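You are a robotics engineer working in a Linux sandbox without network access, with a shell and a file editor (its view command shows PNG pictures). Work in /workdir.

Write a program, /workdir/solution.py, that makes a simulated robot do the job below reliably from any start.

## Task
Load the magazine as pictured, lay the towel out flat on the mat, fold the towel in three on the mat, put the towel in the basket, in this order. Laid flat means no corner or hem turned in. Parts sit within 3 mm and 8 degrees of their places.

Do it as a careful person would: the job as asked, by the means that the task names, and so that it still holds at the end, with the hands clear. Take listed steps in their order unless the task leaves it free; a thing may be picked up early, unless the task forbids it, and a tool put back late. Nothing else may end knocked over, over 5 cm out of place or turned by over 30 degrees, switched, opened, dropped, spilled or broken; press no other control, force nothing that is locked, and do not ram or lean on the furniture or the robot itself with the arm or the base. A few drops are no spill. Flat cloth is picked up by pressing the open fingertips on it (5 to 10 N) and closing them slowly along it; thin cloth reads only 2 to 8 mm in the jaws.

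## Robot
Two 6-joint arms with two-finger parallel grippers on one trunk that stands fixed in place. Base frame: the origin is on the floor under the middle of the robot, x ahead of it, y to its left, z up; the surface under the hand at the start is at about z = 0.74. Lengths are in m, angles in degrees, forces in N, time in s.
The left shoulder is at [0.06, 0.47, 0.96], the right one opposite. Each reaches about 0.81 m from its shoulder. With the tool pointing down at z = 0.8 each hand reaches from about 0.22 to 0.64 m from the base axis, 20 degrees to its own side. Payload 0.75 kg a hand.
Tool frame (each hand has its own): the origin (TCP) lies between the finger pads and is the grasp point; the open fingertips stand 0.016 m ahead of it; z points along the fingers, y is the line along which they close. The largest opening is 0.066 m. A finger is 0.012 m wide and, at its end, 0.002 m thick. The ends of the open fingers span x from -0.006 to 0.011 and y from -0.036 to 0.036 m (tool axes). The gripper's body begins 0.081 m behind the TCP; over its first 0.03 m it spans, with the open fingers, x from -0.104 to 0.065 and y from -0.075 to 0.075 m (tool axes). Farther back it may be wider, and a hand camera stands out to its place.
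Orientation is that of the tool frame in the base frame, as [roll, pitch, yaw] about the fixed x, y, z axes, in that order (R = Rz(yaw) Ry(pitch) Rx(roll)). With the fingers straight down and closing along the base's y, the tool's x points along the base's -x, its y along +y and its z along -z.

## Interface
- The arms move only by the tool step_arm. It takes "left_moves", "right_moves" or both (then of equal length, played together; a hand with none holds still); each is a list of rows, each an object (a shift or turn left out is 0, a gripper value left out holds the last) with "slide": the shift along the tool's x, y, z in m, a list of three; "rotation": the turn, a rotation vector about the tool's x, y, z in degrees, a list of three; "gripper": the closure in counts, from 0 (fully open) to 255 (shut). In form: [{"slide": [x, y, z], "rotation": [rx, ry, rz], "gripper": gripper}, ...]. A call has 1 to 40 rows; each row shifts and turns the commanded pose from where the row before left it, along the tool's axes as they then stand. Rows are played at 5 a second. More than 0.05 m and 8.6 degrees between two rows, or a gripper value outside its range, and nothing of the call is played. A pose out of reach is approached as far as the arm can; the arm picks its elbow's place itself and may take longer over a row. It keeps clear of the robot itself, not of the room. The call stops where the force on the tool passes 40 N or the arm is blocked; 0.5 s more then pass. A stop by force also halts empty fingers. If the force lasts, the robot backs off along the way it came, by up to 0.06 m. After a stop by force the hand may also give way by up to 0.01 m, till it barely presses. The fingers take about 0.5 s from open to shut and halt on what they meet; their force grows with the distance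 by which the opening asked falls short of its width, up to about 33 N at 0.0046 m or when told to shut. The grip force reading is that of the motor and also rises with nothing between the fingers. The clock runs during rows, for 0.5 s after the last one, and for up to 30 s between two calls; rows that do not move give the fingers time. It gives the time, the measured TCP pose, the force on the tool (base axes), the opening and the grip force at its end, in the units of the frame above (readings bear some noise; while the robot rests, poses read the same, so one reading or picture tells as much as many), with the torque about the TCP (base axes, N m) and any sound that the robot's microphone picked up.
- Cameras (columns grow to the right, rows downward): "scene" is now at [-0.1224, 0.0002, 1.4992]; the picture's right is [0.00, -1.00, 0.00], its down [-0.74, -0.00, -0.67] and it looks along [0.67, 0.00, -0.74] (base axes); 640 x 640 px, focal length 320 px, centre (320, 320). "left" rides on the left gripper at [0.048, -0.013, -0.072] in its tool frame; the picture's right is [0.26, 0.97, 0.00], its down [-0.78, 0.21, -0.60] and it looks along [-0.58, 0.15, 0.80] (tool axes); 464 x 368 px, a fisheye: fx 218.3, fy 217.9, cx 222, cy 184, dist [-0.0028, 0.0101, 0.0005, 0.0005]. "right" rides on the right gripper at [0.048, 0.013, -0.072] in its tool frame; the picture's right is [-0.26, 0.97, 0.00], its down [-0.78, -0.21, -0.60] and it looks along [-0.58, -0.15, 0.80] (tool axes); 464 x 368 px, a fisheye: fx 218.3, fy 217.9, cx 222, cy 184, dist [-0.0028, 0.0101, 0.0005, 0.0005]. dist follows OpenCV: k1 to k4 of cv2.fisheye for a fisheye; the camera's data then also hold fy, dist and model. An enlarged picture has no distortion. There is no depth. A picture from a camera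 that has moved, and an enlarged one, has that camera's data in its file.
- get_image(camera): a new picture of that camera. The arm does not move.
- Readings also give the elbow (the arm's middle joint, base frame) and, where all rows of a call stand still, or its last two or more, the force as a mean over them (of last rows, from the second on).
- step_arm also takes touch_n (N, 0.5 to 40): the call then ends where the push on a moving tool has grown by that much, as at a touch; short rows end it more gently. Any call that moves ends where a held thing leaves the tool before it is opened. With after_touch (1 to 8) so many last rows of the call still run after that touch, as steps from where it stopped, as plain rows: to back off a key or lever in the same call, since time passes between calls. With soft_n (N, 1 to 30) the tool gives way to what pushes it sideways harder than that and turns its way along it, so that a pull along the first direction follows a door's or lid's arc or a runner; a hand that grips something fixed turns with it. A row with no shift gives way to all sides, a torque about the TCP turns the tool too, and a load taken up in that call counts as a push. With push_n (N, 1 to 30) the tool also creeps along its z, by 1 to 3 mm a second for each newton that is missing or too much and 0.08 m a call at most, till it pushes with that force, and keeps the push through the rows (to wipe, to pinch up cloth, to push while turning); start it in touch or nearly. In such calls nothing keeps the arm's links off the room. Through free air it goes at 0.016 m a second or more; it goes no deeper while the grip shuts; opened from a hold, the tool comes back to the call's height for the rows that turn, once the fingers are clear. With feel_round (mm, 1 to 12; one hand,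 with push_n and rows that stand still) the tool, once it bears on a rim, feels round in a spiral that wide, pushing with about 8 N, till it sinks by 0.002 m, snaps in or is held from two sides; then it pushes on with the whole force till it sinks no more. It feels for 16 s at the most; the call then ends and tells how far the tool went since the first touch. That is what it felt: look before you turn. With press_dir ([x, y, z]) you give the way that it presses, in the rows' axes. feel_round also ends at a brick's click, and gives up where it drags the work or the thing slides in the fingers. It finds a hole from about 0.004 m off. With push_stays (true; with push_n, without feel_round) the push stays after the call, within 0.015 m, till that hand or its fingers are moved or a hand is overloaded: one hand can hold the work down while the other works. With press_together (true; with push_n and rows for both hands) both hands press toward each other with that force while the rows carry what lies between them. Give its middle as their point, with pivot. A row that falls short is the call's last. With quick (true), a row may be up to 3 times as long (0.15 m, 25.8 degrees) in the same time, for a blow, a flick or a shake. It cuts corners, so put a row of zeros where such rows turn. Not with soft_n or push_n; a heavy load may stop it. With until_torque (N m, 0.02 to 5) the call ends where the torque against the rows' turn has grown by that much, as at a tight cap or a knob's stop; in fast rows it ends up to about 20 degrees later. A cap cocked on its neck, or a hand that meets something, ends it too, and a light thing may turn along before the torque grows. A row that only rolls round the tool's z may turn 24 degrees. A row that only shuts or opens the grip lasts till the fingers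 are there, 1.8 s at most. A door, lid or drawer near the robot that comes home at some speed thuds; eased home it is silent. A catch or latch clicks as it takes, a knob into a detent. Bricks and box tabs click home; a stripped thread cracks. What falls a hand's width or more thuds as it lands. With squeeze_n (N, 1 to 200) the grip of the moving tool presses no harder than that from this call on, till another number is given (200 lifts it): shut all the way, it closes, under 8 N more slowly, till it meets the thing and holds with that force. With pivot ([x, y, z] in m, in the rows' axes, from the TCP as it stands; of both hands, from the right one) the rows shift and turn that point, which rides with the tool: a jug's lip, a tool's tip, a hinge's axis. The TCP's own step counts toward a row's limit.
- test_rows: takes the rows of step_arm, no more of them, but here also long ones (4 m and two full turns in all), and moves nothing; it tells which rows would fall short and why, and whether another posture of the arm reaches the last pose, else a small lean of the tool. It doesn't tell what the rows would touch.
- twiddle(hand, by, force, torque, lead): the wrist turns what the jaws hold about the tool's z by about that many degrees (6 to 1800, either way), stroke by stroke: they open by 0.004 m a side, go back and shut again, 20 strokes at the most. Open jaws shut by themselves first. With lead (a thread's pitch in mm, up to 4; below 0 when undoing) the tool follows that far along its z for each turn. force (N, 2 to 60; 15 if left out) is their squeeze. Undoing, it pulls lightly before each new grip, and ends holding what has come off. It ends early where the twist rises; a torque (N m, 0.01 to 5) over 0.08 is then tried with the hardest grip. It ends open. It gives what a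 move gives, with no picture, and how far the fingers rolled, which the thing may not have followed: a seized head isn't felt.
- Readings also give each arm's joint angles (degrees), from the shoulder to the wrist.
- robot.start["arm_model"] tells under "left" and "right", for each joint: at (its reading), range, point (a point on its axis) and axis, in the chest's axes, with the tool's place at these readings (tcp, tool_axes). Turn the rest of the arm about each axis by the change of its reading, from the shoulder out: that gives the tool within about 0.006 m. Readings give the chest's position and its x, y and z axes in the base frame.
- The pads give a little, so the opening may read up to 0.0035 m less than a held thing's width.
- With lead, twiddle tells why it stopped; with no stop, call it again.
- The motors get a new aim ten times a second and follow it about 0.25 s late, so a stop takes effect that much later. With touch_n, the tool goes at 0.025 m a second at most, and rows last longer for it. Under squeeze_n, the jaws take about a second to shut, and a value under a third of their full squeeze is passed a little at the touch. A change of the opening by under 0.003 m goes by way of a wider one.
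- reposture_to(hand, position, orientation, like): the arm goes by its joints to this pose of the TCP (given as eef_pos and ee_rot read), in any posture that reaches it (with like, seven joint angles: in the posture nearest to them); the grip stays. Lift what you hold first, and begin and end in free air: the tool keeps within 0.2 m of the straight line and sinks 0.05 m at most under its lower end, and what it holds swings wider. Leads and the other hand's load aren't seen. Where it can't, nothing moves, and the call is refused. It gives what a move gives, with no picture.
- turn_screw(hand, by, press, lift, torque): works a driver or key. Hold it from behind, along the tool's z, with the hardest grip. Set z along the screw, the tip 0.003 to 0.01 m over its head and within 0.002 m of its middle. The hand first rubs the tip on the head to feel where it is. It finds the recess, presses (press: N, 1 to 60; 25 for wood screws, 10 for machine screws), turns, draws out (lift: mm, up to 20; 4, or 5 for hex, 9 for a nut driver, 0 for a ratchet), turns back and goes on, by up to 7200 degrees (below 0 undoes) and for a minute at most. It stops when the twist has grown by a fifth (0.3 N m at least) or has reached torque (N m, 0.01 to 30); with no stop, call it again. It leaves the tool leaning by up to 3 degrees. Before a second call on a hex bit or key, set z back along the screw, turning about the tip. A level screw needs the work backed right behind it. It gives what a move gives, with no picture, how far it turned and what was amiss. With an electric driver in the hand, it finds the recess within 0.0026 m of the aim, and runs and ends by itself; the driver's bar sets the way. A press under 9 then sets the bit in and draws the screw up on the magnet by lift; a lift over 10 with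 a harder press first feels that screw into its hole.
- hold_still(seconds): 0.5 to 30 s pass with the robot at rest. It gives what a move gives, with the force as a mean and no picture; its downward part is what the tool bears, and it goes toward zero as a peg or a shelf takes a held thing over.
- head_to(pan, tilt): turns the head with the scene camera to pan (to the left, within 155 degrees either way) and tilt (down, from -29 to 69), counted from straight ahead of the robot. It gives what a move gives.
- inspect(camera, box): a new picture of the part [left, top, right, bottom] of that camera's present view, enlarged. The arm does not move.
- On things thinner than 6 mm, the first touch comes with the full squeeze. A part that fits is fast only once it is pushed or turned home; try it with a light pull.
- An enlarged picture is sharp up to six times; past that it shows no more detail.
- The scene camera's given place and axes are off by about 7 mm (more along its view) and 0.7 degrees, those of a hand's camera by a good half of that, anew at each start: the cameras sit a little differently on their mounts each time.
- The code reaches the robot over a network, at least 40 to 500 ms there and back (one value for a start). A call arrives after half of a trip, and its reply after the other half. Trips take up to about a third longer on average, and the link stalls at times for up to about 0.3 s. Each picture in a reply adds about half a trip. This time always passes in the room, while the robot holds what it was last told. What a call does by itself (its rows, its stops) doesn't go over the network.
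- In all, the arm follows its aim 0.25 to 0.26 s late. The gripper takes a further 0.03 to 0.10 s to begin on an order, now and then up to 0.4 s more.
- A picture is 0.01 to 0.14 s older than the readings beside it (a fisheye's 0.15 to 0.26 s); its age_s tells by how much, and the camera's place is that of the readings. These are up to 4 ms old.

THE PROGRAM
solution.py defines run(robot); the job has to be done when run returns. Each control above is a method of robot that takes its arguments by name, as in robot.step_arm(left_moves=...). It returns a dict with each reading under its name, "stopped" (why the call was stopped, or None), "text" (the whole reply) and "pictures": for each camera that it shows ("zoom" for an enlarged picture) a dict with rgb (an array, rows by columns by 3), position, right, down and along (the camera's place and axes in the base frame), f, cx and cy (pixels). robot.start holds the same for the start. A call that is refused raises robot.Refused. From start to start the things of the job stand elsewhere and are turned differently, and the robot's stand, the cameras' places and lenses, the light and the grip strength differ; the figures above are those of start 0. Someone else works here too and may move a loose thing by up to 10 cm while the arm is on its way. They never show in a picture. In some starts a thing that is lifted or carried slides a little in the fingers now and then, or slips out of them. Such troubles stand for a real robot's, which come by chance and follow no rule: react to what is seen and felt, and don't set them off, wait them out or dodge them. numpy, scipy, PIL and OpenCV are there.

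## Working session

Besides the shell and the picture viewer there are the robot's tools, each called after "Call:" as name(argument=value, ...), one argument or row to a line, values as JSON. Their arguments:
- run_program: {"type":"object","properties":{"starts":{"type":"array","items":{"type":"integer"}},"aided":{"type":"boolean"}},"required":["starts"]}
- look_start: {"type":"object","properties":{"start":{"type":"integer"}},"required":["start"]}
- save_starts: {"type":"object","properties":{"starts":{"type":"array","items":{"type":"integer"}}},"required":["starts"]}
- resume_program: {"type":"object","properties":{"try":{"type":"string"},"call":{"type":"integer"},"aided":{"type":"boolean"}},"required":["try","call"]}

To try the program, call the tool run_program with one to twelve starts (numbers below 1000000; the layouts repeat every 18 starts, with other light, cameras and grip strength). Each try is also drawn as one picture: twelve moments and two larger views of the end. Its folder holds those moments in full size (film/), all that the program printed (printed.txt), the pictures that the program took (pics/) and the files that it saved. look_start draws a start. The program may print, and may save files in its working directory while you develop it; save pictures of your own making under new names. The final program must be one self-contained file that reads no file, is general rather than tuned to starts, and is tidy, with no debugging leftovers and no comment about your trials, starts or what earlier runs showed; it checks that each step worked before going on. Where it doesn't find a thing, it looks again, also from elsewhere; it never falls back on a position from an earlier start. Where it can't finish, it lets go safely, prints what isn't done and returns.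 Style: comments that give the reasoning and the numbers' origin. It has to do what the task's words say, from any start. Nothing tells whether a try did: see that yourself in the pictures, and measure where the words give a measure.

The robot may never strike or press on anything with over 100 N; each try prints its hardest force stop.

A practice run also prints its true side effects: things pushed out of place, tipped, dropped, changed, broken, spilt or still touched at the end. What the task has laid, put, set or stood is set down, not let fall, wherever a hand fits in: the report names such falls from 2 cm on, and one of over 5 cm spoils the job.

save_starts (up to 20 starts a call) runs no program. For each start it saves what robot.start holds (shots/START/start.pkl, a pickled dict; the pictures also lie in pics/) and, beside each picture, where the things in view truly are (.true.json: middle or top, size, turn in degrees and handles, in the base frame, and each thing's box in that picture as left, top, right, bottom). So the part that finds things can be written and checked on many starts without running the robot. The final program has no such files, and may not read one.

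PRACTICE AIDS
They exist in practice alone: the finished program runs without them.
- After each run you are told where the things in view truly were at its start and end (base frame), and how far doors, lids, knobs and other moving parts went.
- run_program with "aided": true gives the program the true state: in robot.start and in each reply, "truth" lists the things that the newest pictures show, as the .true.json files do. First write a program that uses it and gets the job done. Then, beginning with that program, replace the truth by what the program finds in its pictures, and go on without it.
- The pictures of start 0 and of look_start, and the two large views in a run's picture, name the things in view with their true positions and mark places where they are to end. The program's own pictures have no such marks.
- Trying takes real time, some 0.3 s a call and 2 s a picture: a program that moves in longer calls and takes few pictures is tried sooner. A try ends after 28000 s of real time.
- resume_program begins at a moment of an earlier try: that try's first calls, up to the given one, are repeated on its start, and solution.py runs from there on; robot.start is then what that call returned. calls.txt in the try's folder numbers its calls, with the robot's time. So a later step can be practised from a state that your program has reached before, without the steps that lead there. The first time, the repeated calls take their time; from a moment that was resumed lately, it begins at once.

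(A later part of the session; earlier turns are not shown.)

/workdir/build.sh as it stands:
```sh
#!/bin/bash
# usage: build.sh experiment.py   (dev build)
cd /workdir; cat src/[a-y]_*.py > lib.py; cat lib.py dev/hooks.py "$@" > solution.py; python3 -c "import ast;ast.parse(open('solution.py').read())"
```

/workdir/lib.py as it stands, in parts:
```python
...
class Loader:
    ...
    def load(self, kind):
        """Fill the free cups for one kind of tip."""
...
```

```bash
cd /workdir; cat src/d_room.py; cat dev/hooks.py dev/tr_tow.py dev/e17.py dev/e18.py
```

```text
# ----------------------------------------------------------------------------
# The things that stand on the table, and keeping the hands clear of them
# ----------------------------------------------------------------------------

# The magazine's measures, triangulated from the head's and a hand's pictures.
CUP_COUNT = 10
CUP_RING = 0.047                # from the pin to a cup's middle
CUP_OUTER, CUP_INNER = 0.0121, 0.0090
CUP_FLOOR_Z, CUP_RIM_Z = TABLE_Z + 0.023, TABLE_Z + 0.034
POST_Z, PIN_Z = TABLE_Z + 0.049, TABLE_Z + 0.074
PLATE_SIDE, PLATE_Z = 0.137, TABLE_Z + 0.010
# The instruction card leans back, and the basket is a shallow tray (measured likewise).
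CARD_WIDTH, CARD_HEIGHT, CARD_LEAN = 0.42, 0.27, np.radians(25)
BASKET_SIZE, BASKET_RIM_Z = (0.35, 0.16), TABLE_Z + 0.04
# The robot's own trunk: front and top as test_rows reports them, with 1 cm to spare.
TRUNK_X, TRUNK_Z = 0.17, 0.872


def box_points(xs, ys, zs, step=0.014):
    axes = [np.linspace(a, b, int(np.ceil((b - a) / step)) + 1) for a, b in (xs, ys, zs)]
    points = np.stack(np.meshgrid(*axes), -1).reshape(-1, 3)
    return points[np.any((points == points.min(0)) | (points == points.max(0)), axis=1)]


# The hand's body in the tool's axes, from the finger ends, as its side views show it:
# the jaws' rail, the camera, the housing opposite it, and the wrist.
HAND_BODY = np.vstack([box_points((-0.028, 0.024), (-0.077, 0.077), (-0.122, -0.088)),
                       box_points((0.035, 0.061), (-0.022, 0.022), (-0.110, -0.087)),
                       box_points((-0.118, -0.060), (-0.025, 0.025), (-0.155, -0.109)),
                       box_points((-0.042, 0.030), (-0.030, 0.030), (-0.240, -0.120), 0.03)])


def finger_points(opening):
    """Points on both wedge-shaped fingers, in the tool's axes from the finger ends."""
    return np.array([[x, sign * (opening / 2 + y), -d] for d in np.arange(0, 0.09, 0.005) for sign in (-1, 1)
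                     for x in np.linspace(-0.006 - 0.37 * min(d, 0.07), 0.006 + 0.2 * min(d, 0.07), 4)
                     for y in (0.11 * d, 0.002 + 0.42 * min(d, 0.06))])


def edge_search(view, image, points, normals, reach, signed):
    """Look across a model's outline, up to `reach` pixels, for the strongest edge.

    `normals` point out of the outline. A signed edge must get lighter that way.
    Returns the edge pixels, the normals in the picture and the edges' contrast.
    """
    pixels = view.project(points)
    tangent = unit(view.project(points + 1e-4 * np.cross(normals, points - view.p)) - pixels)
    across = tangent[:, ::-1] * [-1, 1]
    across *= np.sign(np.sum(across * (view.project(points + 1e-4 * normals) - pixels), 1))[:, None]
    steps = np.arange(-reach - 1, reach + 1.01, 0.5)
    profile = sample(image, pixels[:, None] + steps[:, None] * across[:, None])
    slope = profile[:, 4:] - profile[:, :-4]
    slope = slope if signed else norm(slope)
    weight = np.maximum(slope - 0.7 * slope.max(1, keepdims=True), 0) ** 2
    offset = weight @ steps[2:-2] / (weight.sum(1) + 1e-9)
    return pixels + offset[:, None] * across, across, slope.max(1) * view.inside(pixels, reach + 2)


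def fit_outline(view, image, outline, start, spread, reaches, contrast, signed=True):
    """Adjust a model's parameters till its outline lies on the picture's edges.

    `outline(x)` gives points and outward normals, `spread` how far each parameter is trusted,
    `reaches` the shrinking search widths in m. Returns x and the share of the outline found.
    """
    x, spread = np.array(start, float), np.array(spread, float)
    scale = view.f[0] / norm(outline(x)[0].mean(0) - view.p)        # pixels per m
    for reach in reaches:
        reach = max(reach * scale, 2.0)
        edges, across, strength = edge_search(view, image, *outline(x), reach, signed)
        seen = strength > contrast

        def misses(x):
            return np.sum((view.project(outline(x)[0]) - edges) * across, 1)[seen]

        x = x + spread * least_squares(
            lambda step: np.r_[robust(misses(x + spread * step) / (0.25 * reach)), (x - start) / spread + step],
            np.zeros(len(x)), method="lm").x
    return x, np.sum(np.abs(misses(x)) < max(0.0004 * scale, 0.8)) / len(seen)


def place_outline(view, points, normals, reach, signed):
    """The level shift, up to `reach`, that lays an outline on the picture's edges, and the share
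    of it found. A signed outline has the darker red inside; any other, some change of colour."""
    image = np.log(blur(view.rgb[..., 0] if signed else view.rgb, 1.2) + 20)
    steps = np.arange(-reach, reach + 1e-6, 0.0005)
    shifts = np.array([[a, b, 0] for a in steps for b in steps])
    inner, outer = (sample(image, view.project(points + shifts[:, None] + step * normals)) for step in (-0.0006, 0.0006))
    contrast = np.minimum(outer - inner if signed else norm(outer - inner), 0.4).mean(1)
    x, share = fit_outline(view, image, lambda x: (points + [*x, 0], normals), shifts[contrast.argmax(), :2],
                           [0.005, 0.005], (0.001, 0.001), 0.1 if signed else 0.04, signed)
    return np.array([*x, 0]), share


def blueness(rgb):
    r, g, b = np.moveaxis(blur(rgb, 0.8), -1, 0)
    return (b - r) / (b + r + 20)


class Magazine:
    """The magazine's place. Cups are numbered counter-clockwise."""

    def __init__(self, x, y, yaw):
        self.centre, self.yaw = np.array([x, y, CUP_FLOOR_Z]), yaw
        self.cups = self.centre + CUP_RING * np.array([direction(yaw + 36 * k + 18) for k in range(CUP_COUNT)])


def cup_edges(view, magazine):
    """The dark cups' edges against the light disc: the cup of each edge point, the point's
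    offset from that cup's floor, and its normal towards the light side."""
    round_ = np.array([direction(a) for a in range(0, 360, 15)])
    cups, offsets, normals = [], [], []
    for k, cup in enumerate(magazine.cups):
        facing = round_ @ unit(at_height(view.p - cup, 0))
        # Against the disc one sees the rim's far side and the foot's near side; inside a cup
        # the floor is bounded by the rim's near side and the foot's far side.
        for radius, z, outward, near in ((CUP_OUTER, CUP_RIM_Z - 0.001, 1, -1), (CUP_OUTER, CUP_FLOOR_Z + 0.001, 1, 1),
                                         (CUP_INNER - 0.0004, CUP_RIM_Z - 0.001, -1, 1), (CUP_INNER, CUP_FLOOR_Z - 0.001, -1, -1)):
            part = round_[facing * near > 0.6]
            offsets.append(radius * part + (z - CUP_FLOOR_Z) * UP)
            normals.append(outward * part)
            cups += [k] * len(part)
    return np.array(cups), np.vstack(offsets), np.vstack(normals)


def fit_magazine(view, guess, reaches=(0.003, 0.002, 0.001, 0.001)):
    """The magazine that lays the cups' edges on the picture's, and the share of edges found."""
    cups, offsets, normals = cup_edges(view, guess)
    x, share = fit_outline(view, blur(view.rgb[..., 0], 0.8), lambda x: (Magazine(*x).cups[cups] + offsets, normals),
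                           [*guess.centre[:2], guess.yaw], [0.01, 0.01, 10], reaches, 10)
    return Magazine(*x), share


def find_magazine(rig):
    """The light disc ringed with dark cups on a blue plate, on the left arm's side."""
    plan = Plan([0.55, 0.3], 0.4, 0.003)
    top = plan.draw(rig.scene, CUP_FLOOR_Z)
    light, blue = np.log(blur(top[..., 0], 0.8) + 10), blueness(top)
    offsets = np.dstack(np.meshgrid(*[np.arange(-25, 26) * plan.cell] * 2))
    radius, sector = norm(offsets), np.degrees(np.arctan2(offsets[..., 1], offsets[..., 0])) // 45 % 8

    def mean(image, where):
        return cv2.filter2D(image, -1, (where / where.sum()).astype(np.float32))

    ring = (radius > 0.038) & (radius < 0.062)
    lightest = np.max([mean(light, ring & (sector == k)) for k in range(8)], axis=0)
    score = np.minimum(mean(light, radius < 0.03) - lightest, 4 * mean(blue, radius > 0.038) + 0.2)
    steps = np.arange(-0.016, 0.0161, 0.002)
    shifts = np.array([[a, b, 0] for a in steps for b in steps])
    for _ in range(3):
        cell = cv2.minMaxLoc(score)[3]
        centre = plan.points(cell, CUP_FLOOR_Z)
        view = rig.look_over(centre, 0.09)
        # Try places and turns around the find, and refine the one with the most contrast at its edges.
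        red, best = blur(view.rgb[..., 0], 2), (-np.inf,)
        for yaw in range(-18, 18, 3):
            guess = Magazine(*centre[:2], yaw)
            cups, offsets, normals = cup_edges(view, guess)
            edges = guess.cups[cups] + offsets + shifts[:, None]
            contrast = (sample(red, view.project(edges + 0.0015 * normals))
                        - sample(red, view.project(edges - 0.0015 * normals))).mean(1)
            best = max(best, (contrast.max(), *(centre + shifts[contrast.argmax()])[:2], yaw))
        magazine, share = fit_magazine(view, Magazine(*best[1:]))
        if share > 0.28:
            rims = np.array([direction(a) * 0.0105 + (CUP_RIM_Z - CUP_FLOOR_Z) * UP for a in range(0, 360, 30)])
            tint = sample(blueness(view.rgb), view.project(magazine.cups[:, None] + rims)).mean(1)
            magazine.blue = tint > np.median(tint)
            return magazine
        cv2.circle(score, cell, 25, -9, -1)
    raise Trouble("the magazine was not found")


def best_placing(image, plan, pattern, yaws):
    """Where, and at which turn, a pattern of weights over (along, across) fits a plan best."""
    reach = int(0.24 / plan.cell)
    offsets = np.dstack(np.meshgrid(*[np.arange(-reach, reach + 1) * plan.cell] * 2))
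    best = (-np.inf,)
    for yaw in yaws:
        weights = pattern(offsets @ direction(yaw)[:2], offsets @ direction(yaw + 90)[:2]).astype(np.float32)
        _, value, _, cell = cv2.minMaxLoc(cv2.filter2D(image, -1, weights / np.abs(weights).sum()))
        best = max(best, (value, yaw, cell))
    return best[0], plan.points(best[2], TABLE_Z), best[1]


def find_card(view, mat):
    """The card's foot: a long straight step from the table to white paper, beyond the mat's middle."""
    plan = Plan([mat.centre[0] + 0.25, mat.centre[1] + 0.15], 0.45, 0.003)
    light = np.log(blur(plan.draw(view, TABLE_Z).min(2), 0.7) + 10)
    light[plan.grid(0)[..., 0] < mat.centre[0] + 0.08] = np.median(light)
    _, centre, yaw = best_placing(light, plan, lambda u, v: np.sign(u) * (np.abs(u) < 0.009) * (np.abs(v) < CARD_WIDTH / 2),
                                  np.arange(-30, 30.1, 1.5))
    return Rectangle(centre, yaw, [0, CARD_WIDTH])


def find_basket(view):
    """The blue tray on the right arm's side, as the rectangle of its rim, or None."""
    plan = Plan([0.6, -0.42], 0.42, 0.004)
    blue = blueness(view.rgb)
    length, width = BASKET_SIZE

    def tray(u, v):
        outside = np.maximum(np.abs(u) - length / 2, np.abs(v) - width / 2)
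        return 1.0 * (outside < 0) - 1.5 * (outside > 0.015) * (outside < 0.05)

    value, centre, yaw = best_placing(plan.draw(view, BASKET_RIM_Z - 0.02, blue), plan, tray, range(-180, 0, 4))
    if value < 0.04:
        return None
    rough = Rectangle(centre, yaw, BASKET_SIZE)
    everywhere = np.dstack(np.meshgrid(*map(np.arange, view.rgb.shape[1::-1])))
    near = rough.outside(view.on_plane(everywhere, BASKET_RIM_Z - 0.02)) < 0.035
    inside, around = np.median(blue[near]), np.percentile(blue[near], 10)
    mask = cv2.morphologyEx((near & (blue > (inside + around) / 2)).astype(np.uint8), cv2.MORPH_CLOSE, disc(3))
    seen = outlines(mask)[0]
    # The box and the blue patch must reach equally far in every direction of the picture.
    ways = np.array([direction(a)[:2] for a in range(0, 360, 5)]).T

    def misses(x):
        corners = Rectangle([x[0], x[1], TABLE_Z], x[2], BASKET_SIZE).corners()
        box = view.project(np.vstack([corners, corners + (BASKET_RIM_Z - TABLE_Z) * UP]))
        return robust(((box @ ways).max(0) - (seen @ ways).max(0)) / 2)

    x = least_squares(misses, [*centre[:2], yaw], x_scale=[0.01, 0.01, 2]).x
    return Rectangle([x[0], x[1], TABLE_Z], x[2], BASKET_SIZE)


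class Room:
    """What stands on the table."""

    def __init__(self, rig, mat):
        self.mat = mat
        self.card = find_card(rig.scene, mat)
        self.magazine = find_magazine(rig)
        self.basket = find_basket(rig.scene)
        self.posts = []             # loose round things as (middle, radius, height of the top, its edge's rounding)

    def gap(self, points, skip=None):
        """The least distance of any of the points from a thing, below 0 inside one.
        A loose thing that stands at `skip` is left out."""
        z, centre = points[:, 2], self.magazine.centre
        behind, along = self.card.local(points).T
        gaps = [np.max([(z - TABLE_Z) * np.sin(CARD_LEAN) - behind * np.cos(CARD_LEAN),
                        np.abs(along) - CARD_WIDTH / 2, z - TABLE_Z - CARD_HEIGHT], axis=0),
                np.maximum(Rectangle(centre, self.magazine.yaw, [PLATE_SIDE] * 2).outside(points), z - PLATE_Z),
                np.maximum(points[:, 0] - TRUNK_X, z - TRUNK_Z)]
        if self.basket is not None:
            gaps.append(np.maximum(np.abs(self.basket.outside(points) + 0.003) - 0.003, z - BASKET_RIM_Z))
        posts = [post for post in self.posts if skip is None or norm((post[0] - skip)[:2]) > 0.01]
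        posts += [(centre, 0.062, CUP_FLOOR_Z, 0), (centre, 0.011, POST_Z, 0), (centre, 0.005, PIN_Z, 0.002)]
        for middle, radius, top, rounding in posts:
            beyond = np.array([norm((points - middle)[:, :2]) - radius, z - top]) + rounding
            gaps.append(norm(np.maximum(beyond, 0), 0) + np.minimum(beyond.max(0), 0) - rounding)
        return np.min(gaps)

    def clearance(self, p, R, opening, skip=None):
        """How far a hand at this pose stays from everything. The body, whose place is
        known less well than the fingers', counts as 4 mm larger."""
        body = p + HAND_BODY @ R.T
        return min(self.gap(p + finger_points(opening) @ R.T, skip),
                   self.gap(body) - 0.004, body[:, 2].min() - MAT_Z - 0.004)

    def passable(self, arm, joints, poses, opening, skip=None, margin=0.002):
        """Whether an arm can go from these joints along straight lines through the poses."""
        try:
            for p, R in poses:
                p0, R0 = arm.pose_of(joints)
                spin = turn_vector(R0.T @ R)
                count = int(max(norm(p - p0) / 0.03, norm(spin) / 0.25)) + 1
                for share in np.arange(1, count + 1) / count:
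                    pose = p0 + share * (p - p0), R0 @ turn(share * spin)
                    joints, before = arm.solve(*pose, joints), joints
                    if np.abs(joints - before).max() > 1 or self.clearance(*pose, opening, skip) < margin:
                        return False
        except OutOfReach:
            return False
        return True


def travel(rig, room, arm, p, R, opening, lowest=TABLE_Z + 0.085):
    """Take an empty hand up, across and down to a pose, as low as the things in its way allow."""
    p0, R0 = arm.aim()
    if norm(p - p0) < 0.03 and norm(turn_vector(R0.T @ R)) < 0.1:
        return rig.go(arm, p, R, speed=0.1, opening=opening)
    for z in lowest + np.array([0, 0.05, 0.11, 0.18]):
        # Away from the table the fingers stand as the arm reaches best.
        up, over = at_height(p0, max(z, p0[2])), at_height(p, max(z, p[2]))
        ends = [(up, arm.leaned_out(up, R0)), (over, arm.leaned_out(over, R))]
        if any(end[1] is None for end in ends):
            continue
        # The joints turn evenly between the two, so the wrist never winds up.
        start, end = arm.solve(*ends[0], arm.goal), arm.solve(*ends[1])
        if all(room.clearance(*arm.pose_of(start + share * (end - start)), MAX_OPENING) > 0.005
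               for share in np.linspace(0, 1, 15)):
            if up[2] > p0[2] + 0.001:
                rig.move({arm: ends[:1]}, speed=0.15)
            rig.move({arm: ends[1:]}, speed=0.25, swing=True, opening=opening)
            return rig.go(arm, p, R, speed=0.12, rest=1) if over[2] > p[2] + 0.001 else None
    raise Trouble("the %s hand has no free way" % arm.name)


def withdraw(rig, room, arm):
    """Take an empty hand out of the head's view."""
    p, R = parked(arm)
    if norm(arm.aim()[0] - p) > 0.01:
        travel(rig, room, arm, p, R, MAX_OPENING)

# ---- development hooks (not part of the final program) ----
import pickle, time, base64, zlib
np.set_printoptions(precision=4,suppress=True,linewidth=170)
_N=[0]; LAGS=[]
def log(*a):
    with open('log.txt','a') as f: print(*a,file=f)
def mm(x): return (np.asarray(x)*1e3).round(1)
def trace(cls,name,fmt=lambda s,a,r:r):
    f=getattr(cls,name)
    def g(s,*a,**k):
        r=f(s,*a,**k); log('[%.0f #%d v%d]'%(_RIG[0].reply['time_s'],_RIG[0].robot.n,_N[0]),name,fmt(s,a,r)); return r
    setattr(cls,name,g)
_RIG=[None]
def _wrap():
    c0=Rig._correct
    def corr(self,view,arm):
        v=c0(self,view,arm); _N[0]+=1
        d={k:x for k,x in v.__dict__.items()}; d['rgb']=cv2.imencode('.png',v.rgb[...,::-1])[1]
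        d['cam']=arm.name if arm else 'scene'; d['poses']={a.name:a.pose() for a in self.arms}; d['open']={a.name:a.opening for a in self.arms}
        import traceback; d['who']=[f.name for f in traceback.extract_stack()[-7:-1]]
        d['t']=self.reply['time_s']; d['truth']=getattr(self,'truth',None); v.n=_N[0]
        pickle.dump(d,open('v%03d.pkl'%_N[0],'wb')); return v
    Rig._correct=corr
    t0=Rig.take
    def take(self,r):
        if 'truth' in r: self.truth=r['truth']
        odd={k:x for k,x in r.items() if not k.startswith(('left_','right_','chest','head','time','left joints','right joints','text','truth','pictures')) and x}
        odd={k:x for k,x in odd.items() if not k.startswith(('stopped ','stops so')) and 'stops so far' not in k}
        if odd: log('  [%.0f]'%r['time_s'],str(odd)[:260])
        return t0(self,r)
    Rig.take=take
    p0=Rig.play
    def play(self,tracks,openings,rest,**o):
        g={a:a.goal for a in tracks}
        out=p0(self,tracks,openings,rest,**o)
        if out is None:
            for a in tracks:
                last=tracks[a][-1]-(tracks[a][-2] if len(tracks[a])>1 else g[a])
                LAGS.append((a.name,a.goal.copy(),a.drift.copy(),a.lag(a.goal,a.drift)+a.trim+a.goal-a.offsets-a.joints,last,rest,a.goal-g[a]))
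        return out
    Rig.play=play
_wrap()
def dump_state(rig,mat):
    pickle.dump(dict(head=rig.head_fix,mat=(mat.centre,mat.yaw),arms={a.name:(a.offsets,a.shift,a.mount) for a in rig.arms}),open('state.pkl','wb'))
def show(rig,arm,tag=''):
    p,R=arm.pose(); q,Q=arm.aim()
    log('  [%.0f]'%rig.reply['time_s'],tag,arm.name,p.round(4),'err',((p-q)*1e3).round(1),np.degrees(turn_vector(R@Q.T)).round(1),'F',arm.force,'w',arm.opening)
def truth(rig,name):
    return [t for t in rig.truth if t['name']==name]
def run(robot):
    t0=time.time()
    try: main(robot)
    except Exception as e:
        import traceback; log(traceback.format_exc()); print('EXC',repr(e),[f.name for f in traceback.extract_tb(e.__traceback__)][2:])
    finally:
        pickle.dump(LAGS,open('lags.pkl','wb')); print('wall',round(time.time()-t0))
def towel_truth(rig):
    t=truth(rig,'towel'); return (np.array(t[0]['own_corners'])+rig.tshift,t[0]['lies_open']) if t else (None,None)
def begin(robot):
    rig=Rig(robot); mat=calibrate(rig); dump_state(rig,mat)
    if 'truth' in robot.start: rig.tshift=mat.centre-[x for x in robot.start['truth'] if x['name']=='mat'][0]['top']
    return rig,mat
_c0=Rig.look; _e0=Rig.enlarge
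class _Spy:
    def __init__(s,robot,rig): s.r=robot; s.rig=rig; s.n=0
    def __getattr__(s,k):
        f=getattr(s.r,k)
        if not callable(f) or k=='Refused': return f
        def g(**kw):
            r=f(**kw); s.n+=1
            if isinstance(r,dict) and 'truth' in r: s.rig.truth=r['truth']
            return r
        return g
_i0=Rig.__init__
def _init(self,robot): _i0(self,robot); _RIG[0]=self; self.robot=_Spy(robot,self)
Rig.__init__=_init
def resume(robot,run):
    """state of an earlier run is embedded by build.sh as STATE"""
    st,model,tm=pickle.loads(zlib.decompress(base64.b64decode(STATE)))
    class R0:
        Refused=robot.Refused
        def __getattr__(s,k): return getattr(robot,k)
    r=R0(); r.start=dict(robot.hold_still(seconds=0.5)); r.start['arm_model']=model
    r.start['pictures']={n:robot.get_image(camera=n)['pictures'][n] for n in ('left','right')}
    rig=Rig(r); rig.head_fix=st['head']; mat=Rectangle(st['mat'][0],st['mat'][1],[0.36,0.36]); rig.tshift=mat.centre-tm
    for a in rig.arms:
        a.offsets,a.shift,a.mount=st['arms'][a.name]; a.goal=a.joints+a.offsets; rig.anchor(a)
    dump_state(rig,mat); rig.look()
    return rig,mat
def tt(tag=''):
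    rig=_RIG[0]; c,o=towel_truth(rig)
    log('[%.0f #%d v%d]'%(rig.reply['time_s'],rig.robot.n,_N[0]),tag,'truth',None if c is None else ((c-[0,0,0.744])*1000).round().astype(int).tolist(),o)
def cs(c): return '(%d,%d) %d° %d/%d'%(*c.point[:2]*1e3,c.angle,*np.array(c.lengths)*1e3)
trace(Hands,'pinch',lambda s,a,r:'%s at %s close %d lean %d open %d -> %s %.1f'%(a[0].name,mm(a[1][:2]),heading(a[2].outward),np.degrees(np.arccos(-a[2].R[2,2])),a[2].opening*1e3,r,a[0].opening*1e3))
def _see(s,a,r):
    tt(); return 'area %.2f'%(r.area/0.09),[cs(c)+' u%.2f'%r.unevenness(c.point,0.04) for c in r.corners]
trace(Hands,'see',_see)
def quality(cl,c): return abs(c.angle-90)/100+3*cl.unevenness(c.point,0.04)-3*min(min(c.lengths),0.05)
def side_corner(cl,A):
    good=[c for c in cl.corners if c.is_square(0.04) and cl.unevenness(c.point,0.04)<0.09 and 0.2<norm(c.point-A)<0.30 and max(l@unit(at_height(A-c.point,0)) for l in c.legs)>0.9]
    return min(good,key=lambda c:quality(cl,c),default=None)
def main(robot):
    rig,mat=begin(robot); rig.look(); room=Room(rig,mat); H=Hands(rig,room); L,Rr=rig.arms
    cl=H.see()
    for c in sorted(cl.corners,key=lambda c:quality(cl,c)):
        if H.take(Rr,c): break
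    hold=Rr
    for twist in (0,-60,60):
        H.trail(hold,twist); cl=H.see(); A=hold.pose()[0]
        c=cl.farthest(lambda o:norm(o-A)); log('tip',cs(c),norm(c.point-A))
        B=side_corner(cl,A)
        if B or c.is_square(0.045): break
    free=H.other(hold); far=max(0.55,mat.centre[0]+0.07)
    if not (B and H.take(free,B.led_by(A-B.point),heading(B.legs[1]),90)):
        c.led_by(c.legs[int(np.argmax(c.lengths))])
        if not H.take(free,c,heading(c.legs[0]),90,np.clip(c.lengths[0]-0.015,0.05,0.08)): return print('no Q')
        d=norm((L.pose()[0]-Rr.pose()[0])[:2]); log('AQ',d)
        H.spread(np.array([far-0.02,mat.centre[1]-0.0,0]),d+0.01,0.24,1); H.let_go(free); withdraw(rig,room,free)
        cl=H.see(); A=hold.pose()[0]; B=side_corner(cl,A) or cl.farthest(lambda o:-o[:,0]); log('B',cs(B),norm(B.point-A))
        if not H.take(free,B.led_by(A-B.point),heading(B.legs[1]),90): return print('no B')
    d=norm((L.pose()[0]-Rr.pose()[0])[:2]); log('AB',d)
    H.spread(np.array([far,mat.centre[1]+0.02,0]),0.25,0.28,1)
    H.let_go(L,Rr); withdraw(rig,room,L); withdraw(rig,room,Rr); cl=H.see(); log('call',rig.robot.n)
    C={a:cl.farthest(lambda o:-o[:,0]+a.side*o[:,1]) for a in rig.arms}
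    hem=heading(C[L].point-C[Rr].point); log('hem',hem,[cs(c) for c in C.values()])
    for a in rig.arms:
        if not H.take(a,C[a],hem-90,30): return print('no near',a.name)
    d=norm((L.pose()[0]-Rr.pose()[0])[:2]); log('width',d)
    H.spread(mat.point([-0.15+0.043,0.0]),d,0.27,-1,{a:rot_z(np.radians(mat.yaw+90-hem))@H.grips[a].R for a in rig.arms}); H.see(); log('call',rig.robot.n)
    H.let_go(L,Rr,smooth=True); withdraw(rig,room,L); withdraw(rig,room,Rr); H.see(); log('call',rig.robot.n)
def peek(rig,*arms):
    for a in arms:
        p=a.pose()[0]; rig.close_up(a,p,0.05)
    rig.look_over(at_height((rig.left.pose()[0]+rig.right.pose()[0])/2,0.745),0.17); tt()
def rub(rig,arms,shift,force=4,n=8):
    for a in arms:
        rows=[{"slide":[0.,0.,0.]}]*5+[{"slide":(a.tcp[1].T@shift/n).tolist()}]*n+[{"slide":[0.,0.,0.]}]*2
        moves=locals().get('moves',{}); moves[a.name+'_moves']=rows
    rig.take(rig.robot.step_arm(**moves,push_n=force))
    for a in arms: rig.anchor(a); show(rig,a,'rub')
def main(robot):
    rig,mat=resume(robot,0); room=Room(rig,mat) if 0 else type('R',(),dict(mat=mat))(); H=Hands(rig,room); L,Rr=rig.arms
    X=np.array([1.,0,0]); P={a:a.aim() for a in rig.arms}
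    peek(rig,L,Rr)
    rig.move({a:[(P[a][0]-0.035*X+0.045*UP,P[a][1])] for a in rig.arms},speed=0.06,rest=2); peek(rig,L,Rr)
    rig.move({a:[(at_height(P[a][0],0.751),P[a][1])] for a in rig.arms},speed=0.05); peek(rig,L,Rr)
    for a in rig.arms: rig.stroke(a,0.04,-0.02*X,4); show(rig,a)
    peek(rig,L,Rr)
    rub(rig,rig.arms,-0.025*X); peek(rig,L,Rr)
    for k in range(2): rig.move({a:[(at_height(a.aim()[0],0.85),P[a][1])] for a in rig.arms})
    peek(rig,L,Rr)
```

```bash
cd /workdir; cat src/a_geometry.py; cat dv.py sh.py lg.sh mkstate.py
```

```text
import cv2
import numpy as np
from scipy import ndimage
from scipy.optimize import least_squares
from scipy.spatial.transform import Rotation

# ----------------------------------------------------------------------------
# Geometry and cameras
# ----------------------------------------------------------------------------

TABLE_Z = 0.740                 # the task gives the working surface's height
MAT_Z = TABLE_Z + 0.004         # the mat is a 4 mm sheet ...
MAT_SIDE = 0.36                 # ... and square, which makes it the calibration target
UP = np.array([0.0, 0.0, 1.0])
DOWN = np.diag([-1.0, 1.0, -1.0])   # fingers straight down, closing along the base's y


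class Trouble(Exception):
    """A step could not be done or did not work."""


class OutOfReach(Trouble):
    """The arm has no posture for a pose."""


def norm(v, axis=-1):
    return np.linalg.norm(v, axis=axis)


def unit(v):
    v = np.asarray(v, float)
    return v / np.maximum(norm(v), 1e-12)[..., None]


def at_height(p, z):
    return np.array([p[0], p[1], z])


def heading(v):
    """Direction of a vector on the table, in degrees."""
    return np.degrees(np.arctan2(v[1], v[0]))


def direction(angle):
    return np.array([np.cos(np.radians(angle)), np.sin(np.radians(angle)), 0.0])


def wrap(angle, period=360):
    return (angle + period / 2) % period - period / 2


def turn(vector):
    """Rotation matrix of a rotation vector in radians."""
    return cv2.Rodrigues(np.asarray(vector, float))[0]


def turn_vector(R):
    return Rotation.from_matrix(R).as_rotvec()


def rot_y(a):
    c, s = np.cos(a), np.sin(a)
    return np.array([[c, 0, s], [0, 1, 0], [-s, 0, c]])


def rot_z(a):
    c, s = np.cos(a), np.sin(a)
    return np.array([[c, -s, 0], [s, c, 0], [0, 0, 1]])


def pointing(yaw, lean=0.0):
    """Tool axes with level jaws: the hand's camera looks towards `yaw`, and the
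    fingers lean from straight down towards that side by `lean` (degrees)."""
    return rot_z(np.radians(yaw)) @ rot_y(np.radians(-lean)) @ DOWN


def sample(image, pixels):
    """Bilinear samples of an image at any array of (column, row); 0 outside."""
    flat = pixels.reshape(-1, 2).astype(np.float32)
    count = len(flat)
    grid = np.vstack([flat, np.zeros((1024 - count % 1024, 2), np.float32)]).reshape(-1, 1024, 2)
    out = cv2.remap(image, grid, None, cv2.INTER_LINEAR)
    return out.reshape(-1, *image.shape[2:])[:count].reshape(*pixels.shape[:-1], *image.shape[2:])


def blur(image, sigma):
    return cv2.GaussianBlur(image.astype(np.float32), (0, 0), sigma)


def disc(radius):
    return cv2.getStructuringElement(cv2.MORPH_ELLIPSE, (2 * radius + 1, 2 * radius + 1))


def outlines(mask):
    found = cv2.findContours(mask.astype(np.uint8), cv2.RETR_EXTERNAL, cv2.CHAIN_APPROX_NONE)[0]
    return [c[:, 0] for c in sorted(found, key=cv2.contourArea, reverse=True)]


def robust(residuals):
    """Residuals whose squares sum to the Cauchy loss, so that outliers count little."""
    return np.sign(residuals) * np.sqrt(np.log1p(residuals ** 2))


class View:
    """A picture with its camera: place p, axes R (columns: right, down, along) and lens."""

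    def __init__(self, picture):
        self.rgb = np.asarray(picture["rgb"], np.uint8)
        self.p = np.array(picture["position"], float)
        u, _, vt = np.linalg.svd(np.array([picture[k] for k in ("right", "down", "along")], float).T)
        self.R = u @ vt
        self.f = np.array([picture["f"], picture.get("fy", picture["f"])], float)
        # The given centre counts from the picture's corner, arrays from the first pixel's middle.
        self.c = np.array([picture["cx"], picture["cy"]], float) - 0.5
        self.dist = picture["dist"] if picture.get("model") == "fisheye" else None

    def _stretch(self, angle):
        k, s = self.dist, angle * angle
        return 1 + s * (k[0] + s * (k[1] + s * (k[2] + s * k[3])))

    def project(self, points):
        q = (np.asarray(points, float) - self.p) @ self.R
        if self.dist is None:
            return self.c + self.f * q[..., :2] / np.maximum(q[..., 2:], 1e-4)
        r = np.maximum(norm(q[..., :2]), 1e-9)
        angle = np.arctan2(r, q[..., 2])
        return self.c + self.f * q[..., :2] * (angle * self._stretch(angle) / r)[..., None]

    def bearings(self, pixels):
        """Unit rays through pixels, in the camera's own axes."""
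        m = (np.asarray(pixels, float) - self.c) / self.f
        if self.dist is None:
            return unit(np.concatenate([m, np.ones_like(m[..., :1])], -1))
        r = np.maximum(norm(m), 1e-9)
        angle = r
        for _ in range(6):
            angle = r / self._stretch(angle)
        return np.concatenate([m * (np.sin(angle) / r)[..., None], np.cos(angle)[..., None]], -1)

    def rays(self, pixels):
        return self.bearings(pixels) @ self.R.T

    def on_plane(self, pixels, z):
        """Where the rays through pixels meet the level plane at height z."""
        d = self.rays(pixels)
        return self.p + d * ((z - self.p[2]) / d[..., 2])[..., None]

    def inside(self, pixels, margin=0):
        size = np.array(self.rgb.shape[1::-1])
        return np.all((pixels >= margin) & (pixels <= size - 1 - margin), axis=-1)


class Plan:
    """A square grid on a level plane, for redrawing a picture as seen from above."""

    def __init__(self, centre, half, cell):
        self.cell = cell
        self.size = int(round(2 * half / cell)) + 1
        self.origin = np.array([centre[0] - half, centre[1] - half])

    def points(self, cells, z):
        cells = np.asarray(cells, float)
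        return np.concatenate([self.origin + cells * self.cell, np.full_like(cells[..., :1], z)], -1)

    def cells(self, points):
        return (np.asarray(points, float)[..., :2] - self.origin) / self.cell

    def grid(self, z):
        return self.points(np.dstack(np.meshgrid(np.arange(self.size), np.arange(self.size))), z)

    def draw(self, view, z, image=None):
        pixels = view.project(self.grid(z)).astype(np.float32)
        return cv2.remap(view.rgb if image is None else image, pixels, None, cv2.INTER_LINEAR)


class Rectangle:
    """A level rectangle: its middle, the heading of its first side and both side lengths."""

    def __init__(self, centre, yaw, size):
        self.centre, self.yaw, self.size = np.array(centre, float), yaw, np.array(size, float)
        self.axes = np.array([direction(yaw), direction(yaw + 90)])

    def point(self, local):
        return self.centre + np.asarray(local, float) @ self.axes

    def local(self, points):
        return (np.asarray(points, float) - self.centre) @ self.axes.T

    def corners(self):
        return self.point(np.array([[1, 1], [1, -1], [-1, -1], [-1, 1]]) * self.size / 2)

    def outside(self, points):
        """How far points lie outside the rectangle; below 0 inside."""
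        return np.max(np.abs(self.local(points)) - self.size / 2, axis=-1)
from lib import *
import pickle,glob
np.set_printoptions(precision=4,suppress=True,linewidth=170)
def load(f):
    d=pickle.load(open(f,'rb')); v=View.__new__(View); v.__dict__.update(d); v.rgb=cv2.imdecode(d['rgb'],1)[...,::-1].copy(); v.file=f; return v
def views(run,who=None,cam=None):
    out=[]
    for f in sorted(glob.glob(f'runs/{run}/v[0-9]*.pkl')):
        d=pickle.load(open(f,'rb'))
        if (who is None or who in d['who']) and (cam is None or d['cam']==cam): out.append(load(f))
    return out
def sheet(ims,out='m.png',cols=4,w=450,labels=None):
    T=[]
    for k,i in enumerate(ims):
        lab=labels[k] if labels else ''
        if isinstance(i,View): lab=lab or i.file[5:-4].replace('start','s')+' %.0fs'%i.t; i=i.rgb
        if i.ndim==2: i=np.dstack([np.clip(i*(255 if i.max()<=1 else 1),0,255).astype(np.uint8)]*3)
        i=cv2.resize(i,(w,int(i.shape[0]*w/i.shape[1])),interpolation=cv2.INTER_AREA if w<i.shape[1] else cv2.INTER_CUBIC); i=np.ascontiguousarray(i)
        cv2.putText(i,lab,(3,13),0,0.45,(255,255,0),1,cv2.LINE_AA); T.append(i)
    h=max(i.shape[0] for i in T); W=np.zeros((h*((len(T)+cols-1)//cols),w*cols,3),np.uint8)
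    for k,i in enumerate(T): W[k//cols*h:k//cols*h+i.shape[0],k%cols*w:k%cols*w+w]=i
    cv2.imwrite(out,W[...,::-1])
import json
def start_truth(s):
    T=json.load(open(glob.glob(f'shots/{s%18}/pics/*scene*.true.json')[0]))
    return T['things'] if isinstance(T,dict) else T
def state(run): return pickle.load(open(f'runs/{run}/state.pkl','rb'))
def shift_of(run):
    s=int(run.split('start')[1]); return state(run)['mat'][0]-[t for t in start_truth(s) if t['name']=='mat'][0]['top']
def mark(v,P,col=(0,255,0),r=4,names=None):
    for k,p in enumerate(np.atleast_2d(v.project(P))):
        if not np.all(np.abs(p)<5000): continue
        cv2.circle(v.rgb,tuple(np.round(p).astype(int)),r,col,1)
        if names is not False: cv2.putText(v.rgb,str(k if names is None else names[k]),tuple(np.round(p+5).astype(int)),0,0.5,col)
def offline(run,k=0):
    """arms, mat and room of an earlier run"""
    st=state(run); mat=Rectangle(st['mat'][0],st['mat'][1],[.36,.36]); s0=pickle.load(open('shots/%d/start.pkl'%(int(run.split('start')[1])%18),'rb'))
    arms=[Arm(n,s0) for n in ('left','right')]
    for a in arms: a.offsets,a.shift,a.mount=st['arms'][a.name]
    class FR:
        def look_over(s,c,h): return views(run,'find_magazine')[k]
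    r=FR(); r.scene=views(run,'look','scene')[2]
    return arms,mat,Room(r,mat)
import sys
from dv import *
# usage: sh.py RUN starts cols w who,... [first] [last]
run=sys.argv[1]; starts=sys.argv[2].split(','); cols=int(sys.argv[3]); w=int(sys.argv[4]); whos=sys.argv[5].split(',')
first=int(sys.argv[6]) if len(sys.argv)>6 else 0; last=int(sys.argv[7]) if len(sys.argv)>7 else None
ims=[]
for s in starts:
    r=f'{run}_start{s}'; V=[v for v in views(r) if any(x in v.who for x in whos) and not ('see' in v.who and 'look' in v.who)]
    for v in V:
        t=[t for t in (v.truth or []) if t['name']=='towel']
        if t: mark(v,np.array(t[0]['own_corners'])+shift_of(r),r=5)
    out=V[first:last]
    ims+=out+[np.zeros((10,10,3),np.uint8)]*(-len(out)%cols if len(starts)<7 and len(out)>2 else 0)
sheet(ims,cols=cols,w=w)
#!/bin/bash
# lg.sh RUN pattern width starts...
r=$1; p=$2; w=$3; shift 3
for s in "$@"; do echo == $s; grep -E "$p" runs/${r}_start$s/log.txt | sed 's/array//g; s/^\[[0-9]* #/[/; s/np.float64//g; s/the commanded pose is now the measured one//' | cut -c1-$w; done
import sys,pickle,zlib,base64
from dv import *
run=sys.argv[1]; s=int(run.split('start')[1])
st=pickle.load(open(f'shots/{s%18}/start.pkl','rb'))
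print('STATE=%r'%base64.b64encode(zlib.compress(pickle.dumps((state(run),st['arm_model'],np.array([t for t in start_truth(s) if t['name']=='mat'][0]['top']))))))
```

View /workdir/start0/pics/000_scene.png

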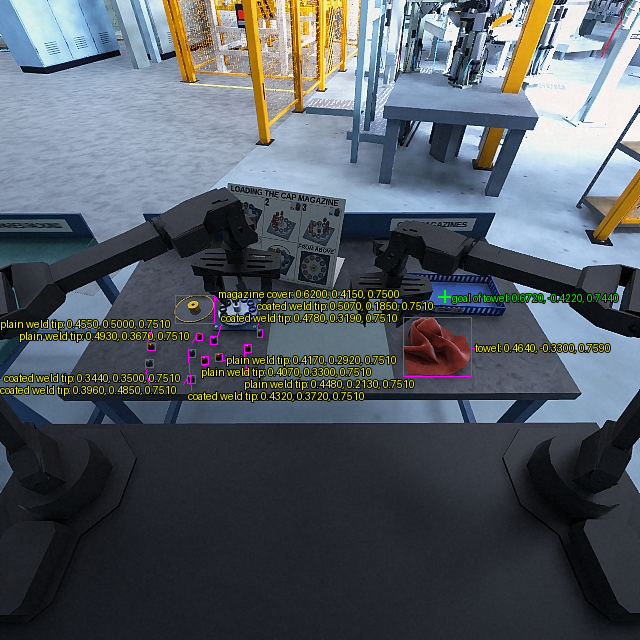

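```bash
cd /workdir; ls runs | tail -20; python3 sh.py 018 0,2 7 270 see,spread; ./lg.sh 018 "truth|pinch|tip|AB|AQ|hem|width" 200 0 2; cat runs/018_start0/printed.txt | head -30; python3 - <<E
import json,glob
T=json.load(open(glob.glob('shots/0/pics/*scene*.true.json')[0]))
T=T['things'] if isinstance(T,dict) else T
for t in T:
    if t['name'] in('towel','mat','basket') or 'goal' in t['name']: print(t)
E
```

```text
015_start6
016_start0
016_start11
016_start12
016_start2
016_start5
016_start8
017_start0
017_start11
017_start12
017_start2
017_start5
017_start8
018_start0
018_start11
018_start12
018_start2
018_start5
018_start8
019_start0
== 0
[51 v25]  truth [[489, -300, -3], [511, -408, -3], [496, -438, 4], [361, -242, -3]] 0.35
[59 v26] pinch right at [ 378.8 -265.2] close 131 lean 0 open 36 -> True 1.9
[64 v28]  truth [[490, -94, 1], [278, -30, -44], [467, -115, 1], [394, -327, 12]] 0.51
tip (254,-28) 59° 52/15 0.3426654847018453
[69 v30]  truth [[453, -138, 3], [281, -110, -124], [455, -118, 1], [390, -342, 7]] 0.38
tip (225,-92) 76° 89/45 0.3019253403178015
[77 v31] pinch left at [ 428.1 -127.3] close 15 lean 48 open 36 -> True 1.7
AB 0.20757580974943843
[91 v34]  truth [[609, 139, 1], [328, 140, 5], [334, -151, 12], [584, -114, 10]] 0.97
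hem 91.9952198638434 ['(329,140) 92° 264/116', '(339,-152) 104° 47/249']
[99 v35] pinch left at [351.4 132.5] close -178 lean 0 open 36 -> True 2.4
[107 v36] pinch right at [ 354.5 -139.3] close -178 lean 0 open 36 -> True 2.4
width 0.27067142748017026
[114 v39]  truth [[665, 123, 1], [421, 121, 1], [426, -168, 1], [633, -139, 22]] 0.87
[126 v41]  truth [[664, 123, 1], [427, 122, 1], [426, -170, 1], [632, -139, 23]] 0.89
== 2
[51 v25]  truth [[447, -553, -3], [392, -668, -2], [360, -687, 24], [360, -504, -3]] 0.34
[59 v26] pinch right at [ 358. -659.] close -77 lean 0 open 36 -> False 0.0
[68 v27] pinch right at [ 340.5 -651.5] close -77 lean 0 open 46 -> True 2.7
[73 v29]  truth [[301, 16, 13], [363, -99, 1], [363, -342, 5], [344, -98, 2]] 0.33
tip (308,15) 41° 56/45 0.3600685582479823
[81 v30] pinch left at [424.1 -97.1] close 6 lean 27 open 36 -> True 2.7
AB 0.24524831499356664
[95 v33]  truth [[413, 38, -3], [469, -71, 1], [550, -308, 1], [328, -199, 1]] 0.7
hem 70.60419984199602 ['(411,37) 85° 78/124', '(328,-197) 89° 92/141']
[103 v34] pinch left at [432.8  19.6] close 160 lean 0 open 36 -> True 2.2
[111 v35] pinch right at [ 354.5 -203.4] close 160 lean 0 open 36 -> True 2.2
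width 0.2357536727726315
[118 v38]  truth [[374, -67, 1], [619, -51, 11], [622, -344, 1], [381, -315, 1]] 0.82
[130 v40]  truth [[374, -60, 1], [618, -51, 10], [622, -344, 1], [383, -314, 1]] 0.85
wall 527
{'name': 'towel', 'centre': [0.464, -0.33, 0.759], 'corners': [[0.53, -0.293, 0.777], [0.361, -0.245, 0.741], [0.376, -0.401, 0.76], [0.496, -0.441, 0.748]], 'top_z': 0.795, 'own_corners': [[0.489, -0.303, 0.741], [0.511, -0.411, 0.741], [0.496, -0.441, 0.748], [0.361, -0.245, 0.741]], 'lies_open': 0.35, 'box': [403, 317, 471, 376]}
{'name': 'mat', 'top': [0.52, -0.025, 0.744], 'size': [0.36, 0.36], 'yaw': -90.0}
{'name': 'basket', 'top': [0.672, -0.422, 0.744], 'size': [0.338, 0.148], 'yaw': -93.0}
```

View /workdir/m.png

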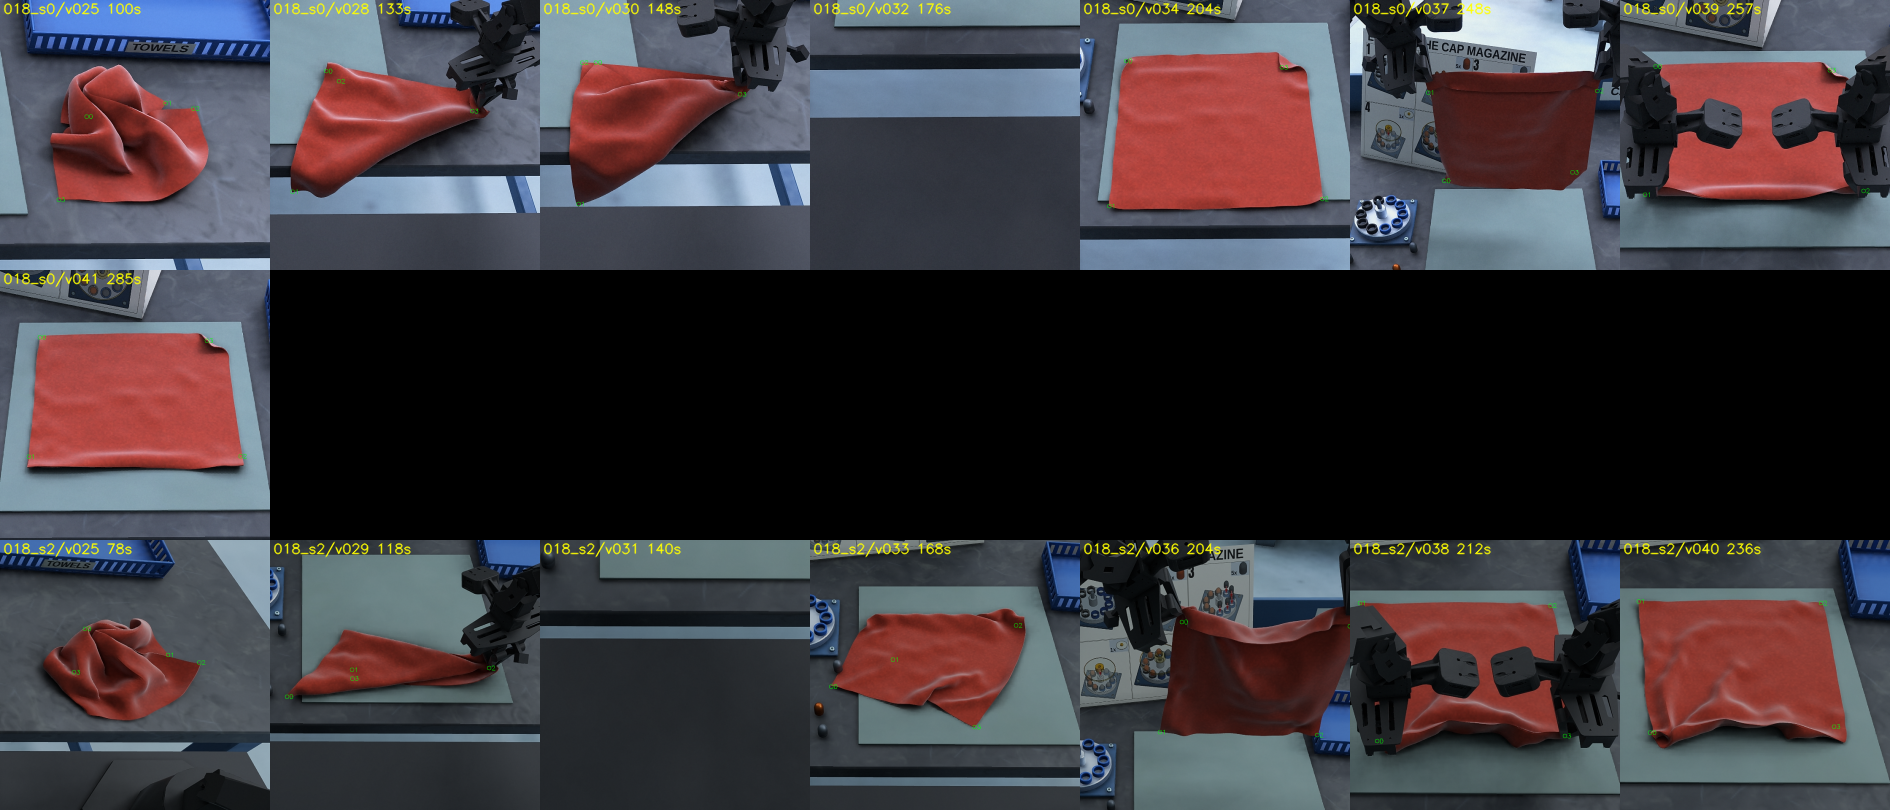

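```bash
cd /workdir; python3 sh.py 019 0 6 320 peek; cat runs/019_start0/log.txt | cut -c1-200 | head -30
```

```text
[264 #6 v4]  truth [[664, 123, 1], [419, 120, 1], [423, -169, 1], [633, -139, 23]] 0.87
[269 #10 v7]  truth [[618, 121, 1], [374, 119, 43], [376, -169, 43], [585, -140, 23]] 0.85
[273 #14 v10]  truth [[618, 121, 1], [405, 114, 17], [403, -164, 9], [585, -140, 23]] 0.77
  [281]  left [0.4101 0.1108 0.7478] err [0.7 0.3 0.3] [-0.1 -0.   0.1] F [-2.3  1.9 -0.6] w 0.0398
  [287]  right [ 0.4097 -0.1566  0.7488] err [-0.5 -0.2  0.4] [-0.2  0.2  0. ] F [-5.6 -4.8 -1.8] w 0.0403
[287 #21 v13]  truth [[618, 121, 1], [379, 117, 1], [381, -166, 1], [585, -140, 23]] 0.79
  [295] rub left [0.4047 0.1068 0.749 ] err [ 0.5 -0.3  0.6] [-0.1 -0.1 -0.1] F [-0.1  1.3  1. ] w 0.0398
  [296] rub right [ 0.4049 -0.1542  0.7499] err [-0.3 -0.1  0.3] [-0.2  0.1  0. ] F [-4.5 -3.5 -1.2] w 0.0403
[296 #27 v16]  truth [[618, 121, 1], [375, 114, 1], [375, -165, 1], [585, -140, 23]] 0.79
[301 #32 v19]  truth [[618, 121, 1], [378, 114, 5], [387, -168, 6], [585, -140, 23]] 0.78
```

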